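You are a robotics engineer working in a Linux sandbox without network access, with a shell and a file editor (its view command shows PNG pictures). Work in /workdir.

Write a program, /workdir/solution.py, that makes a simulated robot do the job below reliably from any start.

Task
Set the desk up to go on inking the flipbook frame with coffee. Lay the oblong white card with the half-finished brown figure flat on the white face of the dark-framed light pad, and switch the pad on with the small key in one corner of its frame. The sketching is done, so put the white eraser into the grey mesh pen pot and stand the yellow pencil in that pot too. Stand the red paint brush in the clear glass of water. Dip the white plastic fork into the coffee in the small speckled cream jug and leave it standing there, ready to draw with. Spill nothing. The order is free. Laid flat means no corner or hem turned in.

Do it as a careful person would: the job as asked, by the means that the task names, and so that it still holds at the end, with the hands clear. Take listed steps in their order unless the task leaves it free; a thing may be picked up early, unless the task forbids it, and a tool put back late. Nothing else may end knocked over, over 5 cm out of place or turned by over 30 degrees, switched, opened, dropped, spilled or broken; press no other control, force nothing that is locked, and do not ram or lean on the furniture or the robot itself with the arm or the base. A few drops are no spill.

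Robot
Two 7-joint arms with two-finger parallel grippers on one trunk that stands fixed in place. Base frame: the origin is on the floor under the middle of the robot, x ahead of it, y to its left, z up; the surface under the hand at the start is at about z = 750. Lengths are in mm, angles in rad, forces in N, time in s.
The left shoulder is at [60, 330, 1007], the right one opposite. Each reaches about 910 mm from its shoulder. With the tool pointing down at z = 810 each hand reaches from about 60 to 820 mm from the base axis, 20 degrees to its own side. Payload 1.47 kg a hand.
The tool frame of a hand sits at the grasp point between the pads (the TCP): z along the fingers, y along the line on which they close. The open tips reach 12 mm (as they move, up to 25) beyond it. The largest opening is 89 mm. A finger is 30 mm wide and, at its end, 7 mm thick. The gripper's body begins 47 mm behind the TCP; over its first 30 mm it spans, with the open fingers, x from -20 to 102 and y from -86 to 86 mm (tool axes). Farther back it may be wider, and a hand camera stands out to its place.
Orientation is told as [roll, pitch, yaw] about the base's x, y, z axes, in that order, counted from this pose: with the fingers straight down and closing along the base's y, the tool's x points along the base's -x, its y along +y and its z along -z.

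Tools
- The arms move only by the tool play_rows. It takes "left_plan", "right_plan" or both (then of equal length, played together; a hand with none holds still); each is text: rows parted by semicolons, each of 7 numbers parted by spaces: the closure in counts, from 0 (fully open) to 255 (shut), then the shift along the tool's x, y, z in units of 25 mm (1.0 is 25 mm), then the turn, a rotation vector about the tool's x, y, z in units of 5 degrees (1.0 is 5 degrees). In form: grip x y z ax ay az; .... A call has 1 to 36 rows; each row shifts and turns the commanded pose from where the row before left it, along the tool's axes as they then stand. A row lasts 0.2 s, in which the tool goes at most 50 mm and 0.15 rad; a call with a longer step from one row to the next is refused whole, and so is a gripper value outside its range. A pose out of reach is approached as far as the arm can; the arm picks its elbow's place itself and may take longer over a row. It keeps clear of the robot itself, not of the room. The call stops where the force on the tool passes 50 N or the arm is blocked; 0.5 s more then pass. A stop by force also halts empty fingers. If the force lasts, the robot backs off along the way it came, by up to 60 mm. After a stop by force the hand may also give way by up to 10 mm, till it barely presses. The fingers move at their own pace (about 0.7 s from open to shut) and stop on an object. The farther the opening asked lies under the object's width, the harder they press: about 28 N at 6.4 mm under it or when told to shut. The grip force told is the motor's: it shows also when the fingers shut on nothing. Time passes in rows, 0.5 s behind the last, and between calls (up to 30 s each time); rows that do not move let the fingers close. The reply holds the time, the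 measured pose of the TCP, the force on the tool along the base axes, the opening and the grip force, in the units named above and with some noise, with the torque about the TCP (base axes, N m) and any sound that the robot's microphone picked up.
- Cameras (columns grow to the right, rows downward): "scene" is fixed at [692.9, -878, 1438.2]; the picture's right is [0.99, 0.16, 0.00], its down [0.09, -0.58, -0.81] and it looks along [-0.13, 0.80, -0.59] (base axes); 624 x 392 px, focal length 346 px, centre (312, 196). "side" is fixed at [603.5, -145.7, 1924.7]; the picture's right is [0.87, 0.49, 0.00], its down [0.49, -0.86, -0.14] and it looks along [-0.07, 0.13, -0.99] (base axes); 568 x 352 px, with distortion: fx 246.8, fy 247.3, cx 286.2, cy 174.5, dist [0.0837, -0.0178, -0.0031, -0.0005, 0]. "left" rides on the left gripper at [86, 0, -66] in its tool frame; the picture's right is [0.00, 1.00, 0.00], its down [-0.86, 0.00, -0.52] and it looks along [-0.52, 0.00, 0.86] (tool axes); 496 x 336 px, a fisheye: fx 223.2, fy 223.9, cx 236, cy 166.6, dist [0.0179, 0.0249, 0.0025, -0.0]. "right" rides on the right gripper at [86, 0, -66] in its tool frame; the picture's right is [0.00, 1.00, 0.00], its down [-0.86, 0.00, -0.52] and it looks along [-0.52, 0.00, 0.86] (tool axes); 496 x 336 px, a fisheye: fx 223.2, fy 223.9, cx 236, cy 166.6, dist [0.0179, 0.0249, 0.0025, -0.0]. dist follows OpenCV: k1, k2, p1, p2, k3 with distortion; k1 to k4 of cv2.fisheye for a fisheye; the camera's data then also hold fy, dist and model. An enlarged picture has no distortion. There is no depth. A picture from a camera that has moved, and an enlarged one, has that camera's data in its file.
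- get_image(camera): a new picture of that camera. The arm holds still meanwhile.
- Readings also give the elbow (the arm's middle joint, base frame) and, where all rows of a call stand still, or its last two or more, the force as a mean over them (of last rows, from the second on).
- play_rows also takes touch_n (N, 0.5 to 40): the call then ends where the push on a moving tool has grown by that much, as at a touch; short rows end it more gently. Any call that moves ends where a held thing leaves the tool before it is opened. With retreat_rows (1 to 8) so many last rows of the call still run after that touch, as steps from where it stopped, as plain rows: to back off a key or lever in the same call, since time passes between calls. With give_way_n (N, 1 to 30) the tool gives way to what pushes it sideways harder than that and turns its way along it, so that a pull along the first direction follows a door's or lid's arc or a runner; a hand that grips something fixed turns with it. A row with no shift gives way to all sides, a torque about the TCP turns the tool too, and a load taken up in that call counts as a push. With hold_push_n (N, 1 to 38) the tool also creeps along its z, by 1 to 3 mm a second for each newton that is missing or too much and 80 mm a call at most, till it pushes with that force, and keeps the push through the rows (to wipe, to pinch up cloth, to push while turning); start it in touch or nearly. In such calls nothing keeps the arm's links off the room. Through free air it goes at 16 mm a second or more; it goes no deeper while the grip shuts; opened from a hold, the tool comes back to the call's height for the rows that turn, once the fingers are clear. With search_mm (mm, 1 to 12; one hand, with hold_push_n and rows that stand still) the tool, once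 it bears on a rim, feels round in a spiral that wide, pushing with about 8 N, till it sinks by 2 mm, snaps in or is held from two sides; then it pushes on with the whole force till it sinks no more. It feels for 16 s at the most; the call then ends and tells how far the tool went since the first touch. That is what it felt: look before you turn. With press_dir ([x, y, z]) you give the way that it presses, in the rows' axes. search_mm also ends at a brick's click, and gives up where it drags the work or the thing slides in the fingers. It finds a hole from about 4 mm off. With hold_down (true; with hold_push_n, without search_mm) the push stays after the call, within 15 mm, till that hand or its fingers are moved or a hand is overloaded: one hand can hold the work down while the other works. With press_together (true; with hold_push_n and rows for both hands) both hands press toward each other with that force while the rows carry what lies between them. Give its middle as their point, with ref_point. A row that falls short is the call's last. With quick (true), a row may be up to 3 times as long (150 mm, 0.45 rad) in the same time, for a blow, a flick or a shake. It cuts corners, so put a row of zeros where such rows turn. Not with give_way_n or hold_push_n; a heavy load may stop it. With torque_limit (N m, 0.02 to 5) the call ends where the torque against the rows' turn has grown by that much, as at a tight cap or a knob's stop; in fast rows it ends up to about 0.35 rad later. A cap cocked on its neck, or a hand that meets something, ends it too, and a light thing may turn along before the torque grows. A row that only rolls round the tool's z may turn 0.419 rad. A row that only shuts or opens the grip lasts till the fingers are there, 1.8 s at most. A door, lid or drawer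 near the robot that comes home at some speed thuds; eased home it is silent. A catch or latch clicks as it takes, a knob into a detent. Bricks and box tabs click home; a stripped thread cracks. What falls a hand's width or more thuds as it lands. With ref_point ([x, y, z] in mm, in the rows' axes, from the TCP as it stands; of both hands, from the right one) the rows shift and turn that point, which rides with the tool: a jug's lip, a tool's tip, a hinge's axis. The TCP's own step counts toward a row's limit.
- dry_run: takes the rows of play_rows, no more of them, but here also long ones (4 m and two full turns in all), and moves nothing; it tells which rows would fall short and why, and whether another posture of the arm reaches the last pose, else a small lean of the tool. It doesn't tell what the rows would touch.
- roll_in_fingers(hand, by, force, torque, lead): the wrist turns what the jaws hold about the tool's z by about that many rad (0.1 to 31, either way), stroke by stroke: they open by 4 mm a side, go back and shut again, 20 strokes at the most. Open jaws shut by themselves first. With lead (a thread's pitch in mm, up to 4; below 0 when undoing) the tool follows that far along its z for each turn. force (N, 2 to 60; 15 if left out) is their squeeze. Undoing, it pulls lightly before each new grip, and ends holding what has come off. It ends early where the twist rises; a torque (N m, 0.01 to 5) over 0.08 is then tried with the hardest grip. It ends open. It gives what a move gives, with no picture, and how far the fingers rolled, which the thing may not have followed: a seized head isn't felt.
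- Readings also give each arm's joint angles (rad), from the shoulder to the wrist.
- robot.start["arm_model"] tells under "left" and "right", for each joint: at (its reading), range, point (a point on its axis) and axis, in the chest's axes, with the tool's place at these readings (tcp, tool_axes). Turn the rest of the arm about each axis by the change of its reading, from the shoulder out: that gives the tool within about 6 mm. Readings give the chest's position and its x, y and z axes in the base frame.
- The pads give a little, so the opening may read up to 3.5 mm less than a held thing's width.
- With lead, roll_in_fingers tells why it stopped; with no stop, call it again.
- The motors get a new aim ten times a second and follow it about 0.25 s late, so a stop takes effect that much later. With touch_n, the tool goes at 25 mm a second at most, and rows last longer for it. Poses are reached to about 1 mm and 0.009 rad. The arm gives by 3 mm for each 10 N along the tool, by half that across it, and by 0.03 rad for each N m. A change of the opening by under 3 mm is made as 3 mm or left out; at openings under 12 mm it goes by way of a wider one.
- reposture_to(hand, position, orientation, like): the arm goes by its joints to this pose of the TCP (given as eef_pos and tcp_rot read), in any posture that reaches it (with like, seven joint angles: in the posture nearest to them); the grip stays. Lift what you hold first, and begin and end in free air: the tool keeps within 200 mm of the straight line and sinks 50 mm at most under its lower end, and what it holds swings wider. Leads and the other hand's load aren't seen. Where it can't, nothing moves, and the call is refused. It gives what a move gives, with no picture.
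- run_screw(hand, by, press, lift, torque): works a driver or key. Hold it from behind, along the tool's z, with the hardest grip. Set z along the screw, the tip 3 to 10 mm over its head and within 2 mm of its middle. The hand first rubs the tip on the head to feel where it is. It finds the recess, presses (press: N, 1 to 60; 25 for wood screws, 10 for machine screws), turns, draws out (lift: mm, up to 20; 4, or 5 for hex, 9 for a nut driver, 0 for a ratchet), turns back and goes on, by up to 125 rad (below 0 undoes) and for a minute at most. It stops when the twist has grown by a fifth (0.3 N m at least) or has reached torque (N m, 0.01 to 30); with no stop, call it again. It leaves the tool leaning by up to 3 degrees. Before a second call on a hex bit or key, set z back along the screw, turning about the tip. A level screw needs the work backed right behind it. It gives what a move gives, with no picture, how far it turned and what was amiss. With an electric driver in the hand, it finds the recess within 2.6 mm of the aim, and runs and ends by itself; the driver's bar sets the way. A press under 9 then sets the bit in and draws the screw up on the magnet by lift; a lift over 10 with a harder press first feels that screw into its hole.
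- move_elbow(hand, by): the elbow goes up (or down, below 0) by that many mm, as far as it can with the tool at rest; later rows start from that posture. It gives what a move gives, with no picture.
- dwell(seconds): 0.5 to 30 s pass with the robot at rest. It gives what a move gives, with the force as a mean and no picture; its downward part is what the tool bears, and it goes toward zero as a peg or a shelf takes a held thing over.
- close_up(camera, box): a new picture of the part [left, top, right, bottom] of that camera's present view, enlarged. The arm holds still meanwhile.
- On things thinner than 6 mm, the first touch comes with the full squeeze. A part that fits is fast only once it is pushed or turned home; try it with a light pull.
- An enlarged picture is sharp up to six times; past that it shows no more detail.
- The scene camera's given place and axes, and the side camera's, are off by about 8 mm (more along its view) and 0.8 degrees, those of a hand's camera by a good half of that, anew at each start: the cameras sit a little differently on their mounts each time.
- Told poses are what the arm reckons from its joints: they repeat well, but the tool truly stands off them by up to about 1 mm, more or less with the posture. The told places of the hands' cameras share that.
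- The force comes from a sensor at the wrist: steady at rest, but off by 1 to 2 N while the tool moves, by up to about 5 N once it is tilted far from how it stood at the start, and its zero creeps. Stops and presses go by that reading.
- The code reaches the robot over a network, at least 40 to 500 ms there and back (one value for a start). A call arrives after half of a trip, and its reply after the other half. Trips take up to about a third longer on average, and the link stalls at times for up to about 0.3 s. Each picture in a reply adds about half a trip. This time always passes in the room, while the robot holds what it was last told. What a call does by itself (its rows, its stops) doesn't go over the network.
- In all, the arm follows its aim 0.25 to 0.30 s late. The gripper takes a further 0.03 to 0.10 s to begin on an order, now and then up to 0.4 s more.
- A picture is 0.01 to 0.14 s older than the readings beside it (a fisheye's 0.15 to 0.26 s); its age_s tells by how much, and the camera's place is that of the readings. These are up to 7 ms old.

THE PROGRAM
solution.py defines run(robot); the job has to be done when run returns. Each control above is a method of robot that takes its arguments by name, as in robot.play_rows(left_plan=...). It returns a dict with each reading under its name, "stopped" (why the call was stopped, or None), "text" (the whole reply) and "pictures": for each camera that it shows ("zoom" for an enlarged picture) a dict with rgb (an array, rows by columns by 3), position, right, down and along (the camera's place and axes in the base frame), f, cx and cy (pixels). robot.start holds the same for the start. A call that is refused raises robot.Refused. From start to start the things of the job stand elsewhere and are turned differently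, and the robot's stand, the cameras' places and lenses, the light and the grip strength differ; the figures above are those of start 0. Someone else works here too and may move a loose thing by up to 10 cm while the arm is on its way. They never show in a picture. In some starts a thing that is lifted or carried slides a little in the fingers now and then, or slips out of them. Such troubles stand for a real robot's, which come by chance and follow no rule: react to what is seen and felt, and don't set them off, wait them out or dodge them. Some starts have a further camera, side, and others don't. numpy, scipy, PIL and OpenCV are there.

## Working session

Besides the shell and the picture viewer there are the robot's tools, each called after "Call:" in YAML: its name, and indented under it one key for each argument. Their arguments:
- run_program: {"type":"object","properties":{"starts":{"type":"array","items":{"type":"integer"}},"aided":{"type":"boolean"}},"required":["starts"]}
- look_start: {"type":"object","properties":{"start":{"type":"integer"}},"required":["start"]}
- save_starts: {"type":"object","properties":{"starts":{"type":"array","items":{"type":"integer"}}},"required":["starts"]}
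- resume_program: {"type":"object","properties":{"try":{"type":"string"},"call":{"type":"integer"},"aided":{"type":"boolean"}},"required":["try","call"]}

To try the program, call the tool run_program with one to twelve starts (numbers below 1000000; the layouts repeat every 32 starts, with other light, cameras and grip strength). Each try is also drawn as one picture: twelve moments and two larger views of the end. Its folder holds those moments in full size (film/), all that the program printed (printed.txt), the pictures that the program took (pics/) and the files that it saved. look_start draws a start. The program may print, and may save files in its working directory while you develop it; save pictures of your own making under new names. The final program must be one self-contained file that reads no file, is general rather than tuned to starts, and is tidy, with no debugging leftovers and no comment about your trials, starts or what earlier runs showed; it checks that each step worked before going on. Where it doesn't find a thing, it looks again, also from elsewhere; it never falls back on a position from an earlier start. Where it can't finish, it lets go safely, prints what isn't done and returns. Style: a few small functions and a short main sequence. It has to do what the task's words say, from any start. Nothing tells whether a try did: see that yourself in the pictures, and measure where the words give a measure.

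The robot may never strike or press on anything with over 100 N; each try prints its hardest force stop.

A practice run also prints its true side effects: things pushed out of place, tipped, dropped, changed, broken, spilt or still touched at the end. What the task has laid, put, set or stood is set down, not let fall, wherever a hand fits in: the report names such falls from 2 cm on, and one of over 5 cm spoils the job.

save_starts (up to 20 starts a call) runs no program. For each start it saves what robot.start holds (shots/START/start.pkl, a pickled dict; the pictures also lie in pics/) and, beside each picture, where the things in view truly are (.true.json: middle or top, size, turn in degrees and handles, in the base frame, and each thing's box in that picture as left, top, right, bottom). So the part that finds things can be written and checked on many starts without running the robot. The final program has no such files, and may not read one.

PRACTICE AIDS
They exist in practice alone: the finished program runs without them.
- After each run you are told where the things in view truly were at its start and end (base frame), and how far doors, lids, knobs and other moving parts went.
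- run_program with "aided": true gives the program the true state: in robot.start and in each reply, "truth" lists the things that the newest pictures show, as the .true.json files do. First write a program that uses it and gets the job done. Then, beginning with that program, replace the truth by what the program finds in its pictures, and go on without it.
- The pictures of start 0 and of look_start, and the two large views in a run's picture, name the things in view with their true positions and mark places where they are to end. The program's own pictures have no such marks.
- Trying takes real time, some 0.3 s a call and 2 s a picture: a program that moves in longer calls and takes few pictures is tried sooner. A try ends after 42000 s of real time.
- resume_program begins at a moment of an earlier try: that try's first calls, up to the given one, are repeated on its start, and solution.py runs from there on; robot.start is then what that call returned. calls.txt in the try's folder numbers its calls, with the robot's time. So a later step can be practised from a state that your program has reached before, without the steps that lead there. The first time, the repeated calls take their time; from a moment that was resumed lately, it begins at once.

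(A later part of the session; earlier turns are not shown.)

Call:
run_program:
  starts: [32,34,35,36,37,38,40,41,42,43,44,46]

```text
start 32: the simulator could not run this start; take another

start 34: the simulator could not run this start; take another

start 35: the simulator could not run this start; take another

start 36: the program ran to its end; ended at 712 s after 393 calls; force stops 0; side effects: none; picture: runs/025_start36/film.png
truly, at the start (base frame, mm): half-inked card middle [710.0, -20.0, 750.0], its own corners [[662.0, 56.0, 750.0], [662.0, -96.0, 750.0], [758.0, -96.0, 750.0], [758.0, 56.0, 750.0]], 100% lying open; light pad face top [775.0, 220.0, 759.0], turned -90.0 degrees; eraser middle [647.0, -128.0, 755.0], turned -150.0 degrees; pen pot middle [558.0, 458.0, 799.0], turned -1.0 degrees; pencil middle [443.0, 176.0, 754.0], turned -127.0 degrees; paint brush middle [708.0, -280.0, 753.0], turned 178.0 degrees; rinsing glass middle [560.0, -558.0, 796.0], turned -148.0 degrees; stained plastic fork middle [442.0, -247.0, 756.0], turned 151.0 degrees; small coffee jug middle [811.0, 16.0, 790.0], turned 79.0 degrees
truly, at the end (base frame, mm): half-inked card middle [776.0, 222.0, 759.0], its own corners [[728.0, 298.0, 759.0], [729.0, 145.0, 759.0], [825.0, 146.0, 759.0], [824.0, 299.0, 759.0]], 100% lying open; light pad face top [775.0, 220.0, 759.0], turned -90.0 degrees; light pad power key middle [853.0, 117.0, 759.0], slid to -0.0 (shut 0.0, open 2.0); eraser middle [548.0, 455.0, 759.0], turned -150.0 degrees; pen pot middle [556.0, 460.0, 799.0], turned -1.0 degrees; pencil middle [559.0, 477.0, 828.0], turned -109.0 degrees; paint brush middle [561.0, -532.0, 834.0], turned 86.0 degrees; rinsing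 glass middle [560.0, -558.0, 796.0], turned -148.0 degrees; stained plastic fork middle [442.0, -247.0, 756.0], turned 151.0 degrees; small coffee jug middle [811.0, 16.0, 790.0], turned 79.0 degrees
truly, parts that move: light pad power key slides from 0 (shut) to 2 (open) mm: -0 at the start, -0 to 1.1 on the way, -0 at the end; lens flap turns from 0 (shut) to 150 (open) degrees: 0 at the start, 0 to 0 on the way, 0 at the end; camera power dial turns from 0 (shut) to 60 (open) degrees: 0 at the start, 0 to 0 on the way, 0 at the end; camera carriage slides from -160 (shut) to 40 (open) mm: -0.1 at the start, -0.1 to -0.1 on the way, -0.1 at the end; desk fan vanes turns from 0 (shut) to 180 (open) degrees: 0 at the start, 0 to 0 on the way, 0 at the end; desk fan speed dial turns from 0 (shut) to 120 (open) degrees: 0 at the start, 0 to 0 on the way, 0 at the end; green clip tab turns from 0 (shut) to 32 (open) degrees: -0 at the start, -0 to -0 on the way, -0 at the end
Not done: putting the fork into the jug (the jug was not found).

start 37: the program ran to its end; ended at 615 s after 315 calls; force stops 0; side effects: none; picture: runs/025_start37/film.png
truly, at the start (base frame, mm): half-inked card middle [660.0, -71.0, 750.0], its own corners [[613.0, 6.0, 750.0], [611.0, -146.0, 750.0], [707.0, -148.0, 750.0], [710.0, 5.0, 750.0]], 100% lying open; light pad face top [725.0, 170.0, 759.0], turned -90.0 degrees; eraser middle [530.0, 117.0, 755.0], turned -80.0 degrees; pen pot middle [371.0, 306.0, 799.0], turned 118.0 degrees; pencil middle [742.0, -77.0, 754.0], turned -14.0 degrees; paint brush middle [752.0, -443.0, 753.0], turned -33.0 degrees; rinsing glass middle [542.0, -530.0, 796.0], turned -55.0 degrees; stained plastic fork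 middle [416.0, -287.0, 756.0], turned -107.0 degrees; small coffee jug middle [617.0, -243.0, 790.0], turned -88.0 degrees
truly, at the end (base frame, mm): half-inked card middle [727.0, 170.0, 759.0], its own corners [[678.0, 246.0, 759.0], [679.0, 94.0, 759.0], [776.0, 95.0, 759.0], [775.0, 247.0, 759.0]], 100% lying open; light pad face top [725.0, 170.0, 759.0], turned -90.0 degrees; light pad power key middle [803.0, 67.0, 759.0], slid to -0.0 (shut 0.0, open 2.0); eraser middle [379.0, 304.0, 759.0], turned -158.0 degrees; pen pot middle [373.0, 299.0, 799.0], turned 118.0 degrees; pencil middle [383.0, 284.0, 828.0], turned 108.0 degrees; paint brush middle [540.0, -556.0, 834.0], turned -89.0 degrees; rinsing glass middle [542.0, -530.0, 796.0], turned -55.0 degrees; stained plastic fork middle [615.0, -247.0, 822.0], turned -91.0 degrees; small coffee jug middle [617.0, -243.0, 790.0], turned -88.0 degrees
truly, parts that move: light pad power key slides from 0 (shut) to 2 (open) mm: -0 at the start, -0 to 0.9 on the way, -0 at the end; lens flap turns from 0 (shut) to 150 (open) degrees: 0 at the start, 0 to 0 on the way, 0 at the end; camera carriage slides from -160 (shut) to 40 (open) mm: -0.1 at the start, -0.1 to -0.1 on the way, -0.1 at the end; green clip tab turns from 0 (shut) to 32 (open) degrees: -0 at the start, -0 to -0 on the way, -0 at the end; key lamp switch turns from -8 (shut) to 8 (open) degrees: 8 at the start, 8 to 8 on the way, 8 at the end; dial turns from 0 (shut) to 355 (open) degrees: 0 at the start, 0 to 0 on the way, 0 at the end; desk fan speed dial turns from 0 (shut) to 120 (open) degrees: 0 at the start, 0 to 0 on the way, 0 at the end

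start 38: the program ran to its end; ended at 571 s after 276 calls; force stops 0; side effects: none; picture: runs/025_start38/film.png
truly, at the start (base frame, mm): half-inked card middle [660.0, -20.0, 750.0], its own corners [[612.0, 56.0, 750.0], [612.0, -96.0, 750.0], [708.0, -96.0, 750.0], [708.0, 56.0, 750.0]], 100% lying open; light pad face top [725.0, 220.0, 759.0], turned -90.0 degrees; eraser middle [377.0, 131.0, 755.0], turned -91.0 degrees; pen pot middle [448.0, 396.0, 799.0], turned -108.0 degrees; pencil middle [788.0, 21.0, 754.0], turned -17.0 degrees; paint brush middle [748.0, -466.0, 753.0], turned -57.0 degrees; rinsing glass middle [396.0, -455.0, 796.0], turned -42.0 degrees; stained plastic fork middle [579.0, -141.0, 756.0], turned -113.0 degrees; small coffee jug middle [899.0, -337.0, 790.0], turned 70.0 degrees
truly, at the end (base frame, mm): half-inked card middle [730.0, 218.0, 759.0], its own corners [[683.0, 294.0, 759.0], [682.0, 142.0, 759.0], [778.0, 141.0, 759.0], [779.0, 294.0, 759.0]], 100% lying open; light pad face top [725.0, 220.0, 759.0], turned -90.0 degrees; light pad power key middle [803.0, 117.0, 759.0], slid to -0.0 (shut 0.0, open 2.0); eraser middle [449.0, 386.0, 759.0], turned -91.0 degrees; pen pot middle [449.0, 396.0, 799.0], turned -108.0 degrees; pencil middle [454.0, 378.0, 828.0], turned 96.0 degrees; paint brush middle [393.0, -482.0, 834.0], turned -89.0 degrees; rinsing glass middle [396.0, -455.0, 796.0], turned -42.0 degrees; stained plastic fork middle [908.0, -361.0, 822.0], turned -32.0 degrees; small coffee jug middle [897.0, -337.0, 790.0], turned 70.0 degrees
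truly, parts that move: light pad power key slides from 0 (shut) to 2 (open) mm: -0 at the start, -0 to 1 on the way, -0 at the end; lens flap turns from 0 (shut) to 150 (open) degrees: 0 at the start, 0 to 0 on the way, 0 at the end; camera power dial turns from 0 (shut) to 60 (open) degrees: 0 at the start, 0 to 0 on the way, 0 at the end; camera carriage slides from -160 (shut) to 40 (open) mm: -0.1 at the start, -0.1 to -0.1 on the way, -0.1 at the end; key lamp switch turns from -8 (shut) to 8 (open) degrees: 8 at the start, 8 to 8 on the way, 8 at the end; dial turns from 0 (shut) to 355 (open) degrees: 0 at the start, 0 to 0 on the way, 0 at the end; green clip tab turns from 0 (shut) to 32 (open) degrees: -0 at the start, -0 to -0 on the way, -0 at the end; desk fan speed dial turns from 0 (shut) to 120 (open) degrees: 0 at the start, 0 to 0 on the way, 0 at the end

start 40: the simulator could not run this start; take another

start 41: the program ran to its end; ended at 528 s after 292 calls; force stops 0; side effects: none; picture: runs/025_start41/film.png
truly, at the start (base frame, mm): half-inked card middle [710.0, -20.0, 750.0], its own corners [[662.0, 56.0, 750.0], [661.0, -96.0, 750.0], [758.0, -97.0, 750.0], [758.0, 56.0, 750.0]], 100% lying open; light pad face top [775.0, 220.0, 759.0], turned -90.0 degrees; eraser middle [637.0, 42.0, 756.0], turned -15.0 degrees; pen pot middle [542.0, 445.0, 799.0], turned 141.0 degrees; pencil middle [510.0, 171.0, 754.0], turned -69.0 degrees; paint brush middle [792.0, -321.0, 753.0], turned -14.0 degrees; rinsing glass middle [598.0, -431.0, 796.0], turned -67.0 degrees; stained plastic fork middle [556.0, -224.0, 756.0], turned -153.0 degrees; small coffee jug middle [794.0, -212.0, 790.0], turned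 -99.0 degrees
truly, at the end (base frame, mm): half-inked card middle [781.0, 220.0, 759.0], its own corners [[733.0, 297.0, 759.0], [732.0, 144.0, 759.0], [828.0, 144.0, 759.0], [829.0, 296.0, 759.0]], 100% lying open; light pad face top [775.0, 220.0, 759.0], turned -90.0 degrees; light pad power key middle [853.0, 117.0, 759.0], slid to -0.0 (shut 0.0, open 2.0); eraser middle [534.0, 446.0, 759.0], turned -21.0 degrees; pen pot middle [542.0, 443.0, 799.0], turned 140.0 degrees; pencil middle [545.0, 461.0, 828.0], turned -89.0 degrees; paint brush middle [610.0, -408.0, 834.0], turned 61.0 degrees; rinsing glass middle [598.0, -431.0, 796.0], turned -67.0 degrees; stained plastic fork middle [811.0, -208.0, 822.0], turned -35.0 degrees; small coffee jug middle [794.0, -211.0, 790.0], turned -99.0 degrees
truly, parts that move: lens flap turns from 0 (shut) to 150 (open) degrees: 0 at the start, 0 to 0 on the way, 0 at the end; camera power dial turns from 0 (shut) to 60 (open) degrees: 0 at the start, 0 to 0 on the way, 0 at the end; camera carriage slides from -160 (shut) to 40 (open) mm: -0.1 at the start, -0.1 to -0.1 on the way, -0.1 at the end; light pad power key slides from 0 (shut) to 2 (open) mm: -0 at the start, -0 to 0.7 on the way, -0 at the end; key lamp switch turns from -8 (shut) to 8 (open) degrees: 8 at the start, 8 to 8 on the way, 8 at the end; green clip tab turns from 0 (shut) to 32 (open) degrees: -0 at the start, -0 to -0 on the way, -0 at the end; dial turns from 0 (shut) to 355 (open) degrees: 0 at the start, 0 to 0 on the way, 0 at the end

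start 42: the program ran to its end; ended at 643 s after 371 calls; force stops 0; side effects: none; picture: runs/025_start42/film.png
truly, at the start (base frame, mm): half-inked card middle [660.0, -70.0, 750.0], its own corners [[612.0, 6.0, 750.0], [612.0, -146.0, 750.0], [708.0, -146.0, 750.0], [708.0, 6.0, 750.0]], 100% lying open; light pad face top [725.0, 170.0, 759.0], turned -90.0 degrees; eraser middle [370.0, -31.0, 755.0], turned 101.0 degrees; pen pot middle [410.0, 270.0, 799.0], turned 84.0 degrees; pencil middle [448.0, -110.0, 754.0], turned -91.0 degrees; paint brush middle [641.0, -311.0, 753.0], turned 36.0 degrees; rinsing glass middle [552.0, -467.0, 796.0], turned -172.0 degrees; stained plastic fork middle [396.0, -290.0, 755.0], turned -179.0 degrees; small coffee jug middle [808.0, -47.0, 790.0], turned 25.0 degrees
truly, at the end (base frame, mm): half-inked card middle [726.0, 170.0, 759.0], its own corners [[678.0, 247.0, 759.0], [677.0, 95.0, 759.0], [773.0, 94.0, 759.0], [774.0, 246.0, 759.0]], 100% lying open; light pad face top [725.0, 170.0, 759.0], turned -90.0 degrees; light pad power key middle [803.0, 67.0, 759.0], slid to -0.0 (shut 0.0, open 2.0); eraser middle [404.0, 279.0, 759.0], turned 94.0 degrees; pen pot middle [406.0, 269.0, 799.0], turned 83.0 degrees; pencil middle [424.0, 244.0, 847.0], turned -40.0 degrees; paint brush middle [555.0, -441.0, 834.0], turned 89.0 degrees; rinsing glass middle [552.0, -467.0, 796.0], turned -172.0 degrees; stained plastic fork middle [805.0, -69.0, 822.0], turned -59.0 degrees; small coffee jug middle [808.0, -47.0, 790.0], turned 25.0 degrees
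truly, parts that move: lens flap turns from 0 (shut) to 150 (open) degrees: 0 at the start, 0 to 0 on the way, 0 at the end; shutter button slides from 0 (shut) to 3 (open) mm: -0 at the start, -0 to -0 on the way, -0 at the end; camera power dial turns from 0 (shut) to 60 (open) degrees: 0 at the start, 0 to 0 on the way, 0 at the end; camera carriage slides from -160 (shut) to 40 (open) mm: -0.1 at the start, -0.1 to -0.1 on the way, -0.1 at the end; light pad power key slides from 0 (shut) to 2 (open) mm: -0 at the start, -0 to 0.8 on the way, -0 at the end; key lamp switch turns from -8 (shut) to 8 (open) degrees: 8 at the start, 8 to 8 on the way, 8 at the end; green clip tab turns from 0 (shut) to 32 (open) degrees: -0 at the start, -0 to -0 on the way, -0 at the end

start 43: the program ran to its end; ended at 659 s after 294 calls; force stops 0; side effects: none; picture: runs/025_start43/film.png
truly, at the start (base frame, mm): half-inked card middle [710.0, -72.0, 750.0], its own corners [[660.0, 3.0, 750.0], [664.0, -149.0, 750.0], [760.0, -147.0, 750.0], [757.0, 6.0, 750.0]], 100% lying open; light pad face top [775.0, 170.0, 759.0], turned -90.0 degrees; eraser middle [634.0, -114.0, 755.0], turned -71.0 degrees; pen pot middle [695.0, 359.0, 799.0], turned -46.0 degrees; pencil middle [600.0, -18.0, 754.0], turned 10.0 degrees; paint brush middle [796.0, -412.0, 753.0], turned -157.0 degrees; rinsing glass middle [726.0, -278.0, 796.0], turned -2.0 degrees; stained plastic fork middle [582.0, -366.0, 756.0], turned -86.0 degrees; small coffee jug middle [841.0, -149.0, 790.0], turned -143.0 degrees
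truly, at the end (base frame, mm): half-inked card middle [776.0, 169.0, 759.0], its own corners [[729.0, 245.0, 759.0], [728.0, 93.0, 759.0], [824.0, 93.0, 759.0], [825.0, 245.0, 759.0]], 100% lying open; light pad face top [775.0, 170.0, 759.0], turned -90.0 degrees; light pad power key middle [853.0, 67.0, 759.0], slid to -0.0 (shut 0.0, open 2.0); eraser middle [697.0, 369.0, 759.0], turned -121.0 degrees; pen pot middle [692.0, 360.0, 799.0], turned -45.0 degrees; pencil middle [705.0, 347.0, 828.0], turned 122.0 degrees; paint brush middle [737.0, -301.0, 834.0], turned -58.0 degrees; rinsing glass middle [726.0, -278.0, 796.0], turned -2.0 degrees; stained plastic fork middle [872.0, -139.0, 822.0], turned 1.0 degrees; small coffee jug middle [841.0, -149.0, 790.0], turned -143.0 degrees
truly, parts that move: lens flap turns from 0 (shut) to 150 (open) degrees: 0 at the start, 0 to 0 on the way, 0 at the end; shutter button slides from 0 (shut) to 3 (open) mm: -0 at the start, -0 to -0 on the way, -0 at the end; camera power dial turns from 0 (shut) to 60 (open) degrees: 0 at the start, 0 to 0 on the way, 0 at the end; camera carriage slides from -160 (shut) to 40 (open) mm: -0.1 at the start, -0.1 to -0.1 on the way, -0.1 at the end; light pad power key slides from 0 (shut) to 2 (open) mm: -0 at the start, -0 to 1 on the way, -0 at the end; key lamp switch turns from -8 (shut) to 8 (open) degrees: 8 at the start, 8 to 8 on the way, 8 at the end; green clip tab turns from 0 (shut) to 32 (open) degrees: -0 at the start, -0 to -0 on the way, -0 at the end; dial turns from 0 (shut) to 355 (open) degrees: 0 at the start, 0 to 0 on the way, 0 at the end

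start 44: the program ran to its end; ended at 615 s after 331 calls; force stops 0; side effects: none; picture: runs/025_start44/film.png
truly, at the start (base frame, mm): half-inked card middle [560.0, -20.0, 750.0], its own corners [[512.0, 56.0, 750.0], [512.0, -96.0, 750.0], [608.0, -96.0, 750.0], [608.0, 56.0, 750.0]], 100% lying open; light pad face top [625.0, 220.0, 759.0], turned -90.0 degrees; eraser middle [407.0, -11.0, 755.0], turned 81.0 degrees; pen pot middle [356.0, 225.0, 799.0], turned -20.0 degrees; pencil middle [710.0, -39.0, 754.0], turned 2.0 degrees; paint brush middle [695.0, -381.0, 753.0], turned 11.0 degrees; rinsing glass middle [436.0, -512.0, 796.0], turned 54.0 degrees; stained plastic fork middle [516.0, -126.0, 756.0], turned -175.0 degrees; small coffee jug middle [636.0, -263.0, 790.0], turned -36.0 degrees
truly, at the end (base frame, mm): half-inked card middle [626.0, 217.0, 759.0], its own corners [[577.0, 292.0, 759.0], [579.0, 140.0, 759.0], [675.0, 141.0, 759.0], [673.0, 293.0, 759.0]], 100% lying open; light pad face top [625.0, 220.0, 759.0], turned -90.0 degrees; light pad power key middle [703.0, 117.0, 759.0], slid to -0.0 (shut 0.0, open 2.0); eraser middle [356.0, 235.0, 759.0], turned 84.0 degrees; pen pot middle [356.0, 226.0, 799.0], turned -19.0 degrees; pencil middle [359.0, 204.0, 836.0], turned 93.0 degrees; paint brush middle [459.0, -500.0, 834.0], turned 30.0 degrees; rinsing glass middle [436.0, -512.0, 796.0], turned 54.0 degrees; stained plastic fork middle [611.0, -238.0, 821.0], turned 123.0 degrees; small coffee jug middle [636.0, -263.0, 790.0], turned -36.0 degrees; lens flap middle [767.0, 500.0, 1081.0], turned to 0.0 degrees (shut 0.0, open 150.0); camera power dial middle [772.0, 528.0, 1165.0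], turned to 0.0 degrees (shut 0.0, open 60.0); paper napkin middle [570.0, -650.0, 750.0], its own corners [[493.0, -600.0, 750.0], [520.0, -727.0, 750.0], [647.0, -700.0, 751.0], [620.0, -573.0, 751.0]], 100% lying open
truly, parts that move: lens flap turns from 0 (shut) to 150 (open) degrees: 0 at the start, 0 to 0 on the way, 0 at the end; camera power dial turns from 0 (shut) to 60 (open) degrees: 0 at the start, 0 to 0 on the way, 0 at the end; camera carriage slides from -160 (shut) to 40 (open) mm: -0.1 at the start, -0.1 to -0.1 on the way, -0.1 at the end; key lamp switch turns from -8 (shut) to 8 (open) degrees: 8 at the start, 8 to 8 on the way, 8 at the end; light pad power key slides from 0 (shut) to 2 (open) mm: -0 at the start, -0 to 0.9 on the way, -0 at the end; green clip tab turns from 0 (shut) to 32 (open) degrees: -0 at the start, -0 to -0 on the way, -0 at the end; dial turns from 0 (shut) to 355 (open) degrees: 0 at the start, 0 to 0 on the way, 0 at the end; desk fan speed dial turns from 0 (shut) to 120 (open) degrees: 0 at the start, 0 to 0 on the way, 0 at the end

start 46: the simulator could not run this start; take another
```

```bash
cd /workdir && ls runs | tail -20 && cat runs/025_start36/notes.txt | head -150; wc -l src/*.py
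```

```text
017_start19
018_start18
019_start14
020_start14
021_start18
022_start14
023_start14
024_start14
025_start32
025_start34
025_start35
025_start36
025_start37
025_start38
025_start40
025_start41
025_start42
025_start43
025_start44
025_start46
[38s c30 #9] find light pad take_stock 0.78 [773. 221.  90.] 
[38s c30 #9] find card take_stock 0.51 [711.4 -19.6  90. ] 
[38s c30 #9] find pen pot take_stock 0.39 [559.  458.4  -7.3] 
[38s c30 #9] find glass take_stock 0.39 [ 558.4 -558.    -2.2] 
[38s c30 #9] find jug take_stock 0.25 [ 726.8 -736.2   46.7] 
[38s c30 #9] find eraser take_stock 0.58 [ 646.  -126.4   29.8] 
[38s c30 #9] find pencil take_stock 0.28 [444.  172.   52.2] 
[38s c30 #9] find fork take_stock 0.69 [ 441.4 -246.4  -29.1] 
[38s c30 #9] find brush take_stock 0.64 [ 708.  -279.    -2.4] 
[45s c34 #10] find pen pot locate 0.79 [555.  458.4  -4. ] 
[53s c38 #11] find glass locate 0.31 [ 557.  -559.8   -2.2] 
[59s c41 #12] find jug locate 0.18 [ 753.2 -779.2   37.3] 
[103s c67 #20] find jug locate 0.26 [ 725.4 -736.4   48.6] 
[115s c70 #21] find jug locate 0.18 [ 755.  -770.8   33. ] 
[160s c96 #29] find jug locate 0.2 [ 796.  -745.6  124.4] 
[170s c99 #30] find jug locate 0.17 [ 754.  -774.6   36.3] 
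[170s c99 #30] FAILED take_stock the jug was not found
[179s c103 #31] find light pad locate 0.87 [774.  220.   89.6] 
[179s c103 #31] shows_pad_lit  False
[185s c105 #31] PLAN ('press_key', None) left tilt 30.0 pen 1.05 [ 0.2  1.1  0.1  0.9  0.1  0.6 -2. ]
[188s c106 #31]   move press_key  [ 0.2 -1.1 -0.3] F [-0.7  0.1 -0.3] w 0.0
[192s c108 #31] play_rows heard: click
[192s c108 #31]   move press_key touch [ 0.7 -0.8 11.7] F [-0.5  0.2  1.3] w 0.0
[201s c113 #32] find light pad locate 0.93 [773.4 220.   90.2] 
[201s c113 #32] shows_pad_lit  True
[206s c116 #33] find pen pot locate 0.8 [555.8 459.2   0.6] 
[206s c116 #33] is_home eraser False
[211s c119 #34] find eraser locate 0.87 [ 645.4 -128.8 -150. ] 
[214s c121 #34] PLAN ('carry_home', 'eraser') left tilt 50.0 pen 0.82 [ 1.   1.1 -0.1  1.  -0.8  1.1  1.8]
[216s c123 #35] find eraser confirm 0.82 [ 648.8 -127.2   29.8] 
[221s c125 #35]   move touch_down  [-0.8 -0.2  0.3] F [-0.8 -0.5 -0.1] w 42.2
[230s c133 #35]   settle -0.48
[232s c134 #35]   move pick_up  [-1.4 -0.6  1.5] F [-2.6  0.   3.9] w 18.9
[240s c137 #36] find pen pot confirm 0.6 [556.8 457.8   3.9] 
[247s c138 #36]   move set_eraser_in  [ 0.1  1.1 -2. ] F [-0.2 -0.1  0.1] w 18.9
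[249s c139 #36]   move set_eraser_in touch [0.9 1.2 1.6] F [-0.2  0.1  0. ] w 18.9
[259s c145 #37] find pen pot locate 0.72 [553.6 461.6  -2.7] 
[259s c145 #37] is_home eraser True
[266s c149 #38] find jug locate 0.18 [ 754.6 -774.6   36.4] 
[307s c175 #46] find jug locate 0.25 [ 725.4 -736.6   49.7] 
[318s c178 #47] find jug locate 0.19 [ 754.8 -771.    34.5] 
[360s c204 #55] find jug locate 0.2 [ 794.6 -747.   123.8] 
[370s c207 #56] find jug locate 0.18 [ 752.6 -775.    38.7] 
[370s c207 #56] FAILED is_home the jug was not found
[374s c210 #57] find glass locate 0.28 [ 556.4 -559.6   -2.8] 
[374s c210 #57] is_home brush False
[378s c213 #58] find brush locate 0.74 [ 706.  -280.6   -2.2] 
[384s c215 #58] PLAN ('carry_home', 'brush') right tilt 55.0 pen 1.07 [-0.8  0.6  0.9  2.2 -2.5  0.5  2.2]
[386s c217 #59] find brush confirm 0.73 [ 707.  -280.    -2.1] 
[390s c219 #59]   move touch_down  [-0.6 -0.1  0.4] F [-0.9  0.2 -0.3] w 28.9
[398s c226 #59]   settle 0.07
[400s c227 #59]   move pick_up  [-0.6  0.3  0.5] F [-0.3  0.8  2.5] w 4.8
[408s c230 #60] find glass confirm 0.18 [ 557.4 -555.    -2.8] 
[416s c232 #60]   move stand_in  [-1.   1.  -0.3] F [0.2 0.3 0.5] w 4.8
[418s c233 #60]   move stand_in touch [-0.9  0.3  7.9] F [-0.1  0.5  0.8] w 4.8
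[420s c235 #61] find glass confirm 0.15 [ 559.  -556.6  178.8] 
[422s c236 #61]   move stand_in touch [ -0.8 -32.    7.3] F [0.1 0.4 0.3] w 4.8
[434s c244 #62] find glass locate 0.22 [ 556.6 -559.6    5.9] 
[434s c244 #62] is_home brush True
[442s c248 #63] find pen pot locate 0.73 [555.  461.6   1.9] 
[442s c248 #63] is_home pencil False
[446s c251 #64] find pencil locate 0.52 [440.  174.   53.2] 
[451s c253 #64] PLAN ('carry_home', 'pencil') left tilt 55.0 pen 0.36 [-0.7  0.7  0.7  1.9  0.3  1.4 -2.4]
[453s c255 #65] find pencil confirm 0.54 [440.4 172.6  53.1] 
[458s c257 #65]   move touch_down  [ 0.9  0.5 -0.1] F [0.4 0.9 0.7] w 29.2
[467s c265 #65]   settle 0.07
[468s c266 #65]   move pick_up  [1.6 0.7 1.4] F [0.6 1.3 3.9] w 8.1
[475s c269 #66] find pen pot confirm 0.51 [558.6 464.6  -0.3] 
[484s c271 #66]   move stand_in  [ 2.   0.9 -0.3] F [ 0.1 -0.2 -0.2] w 8.1
[485s c272 #66]   move stand_in touch [ 2.5  0.8 14.9] F [0.3 0.  0. ] w 8.1
[487s c274 #67] find pen pot confirm 0.35 [557.  461.6  -0.3] 
[490s c275 #67]   move stand_in touch [-10.2 -18.    4.4] F [0.1 0.2 0.2] w 8.1
[500s c281 #68] find pen pot locate 0.55 [553.4 461.2  -3.7] 
[500s c281 #68] is_home pencil True
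[506s c284 #69] find card locate 0.95 [708.8 -20.8  89.9] 
[506s c284 #69] card_on_pad  -221.17
[511s c286 #69] PLAN ('slide_card', None) left tilt 18.0 pen 0.63 [ 0.5  1.   0.1  1.1 -0.3  0.9  0.7]
[513s c288 #70] find card confirm 0.89 [711.2 -19.6 -89.8] 
[519s c290 #70]   move slide_card touch [-0.1 -0.5  5.6] F [-0.2 -0.4  0.6] w 60.3
[533s c296 #71] find card locate 0.92 [401.8 -20.8  95.1] 
[533s c296 #71] card_on_pad  -409.4
[539s c298 #71] PLAN ('carry_card', None) left tilt 51.0 pen 0.1 [ 2.6 -0.  -1.5  2.4 -1.3  0.9  0.5]
[543s c301 #72] find card confirm 0.88 [406.6 -16.4  95.1] 
[549s c303 #72]   move carry_card  [ 0.7 -0.4 -0.1] F [-0.5 -0.5 -0.5] w 48.5
[551s c304 #72]   move carry_card  [ 0.3 -0.8  0.5] F [-0.4 -0.3 -0.6] w 1.5
[573s c314 #73] find card locate 0.87 [774.6 222.4  90.2] 
[573s c314 #73] card_on_pad  18.79
[577s c317 #74] find light pad locate 0.9 [773.  220.2  89.9] 
[577s c317 #74] shows_pad_lit  True
[582s c320 #75] find pen pot locate 0.55 [553.4 461.2 177.1] 
[582s c320 #75] is_home eraser True
[589s c324 #76] find jug locate 0.18 [ 812.6 -785.6 -144. ] 
[628s c350 #84] find jug locate 0.26 [ 725.  -736.4   48.4] 
[638s c353 #85] find jug locate 0.18 [ 755.  -770.4   32.5] 
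[681s c379 #93] find jug locate 0.2 [ 796.  -745.4  123.2] 
[691s c382 #94] find jug locate 0.18 [ 755.  -765.8   30.7] 
[691s c382 #94] FAILED is_home the jug was not found
[695s c385 #95] find glass locate 0.21 [ 557.6 -561.4    3. ] 
[695s c385 #95] is_home brush True
[702s c389 #96] find pen pot locate 0.55 [553.4 461.2  -4.3] 
[702s c389 #96] is_home pencil True
[707s c392 #97] find card locate 0.84 [774.4 222.6  90.5] 
[707s c392 #97] card_on_pad  17.82
[712s c393 #97] cpu 129.01 wall 1416.71
  238 src/10_base.py
   50 src/15_things.py
  124 src/20_view.py
  174 src/30_find.py
  197 src/40_arm.py
  182 src/50_desk.py
  249 src/60_tools.py
  152 src/70_card.py
   41 src/90_main.py
 1407 total
```

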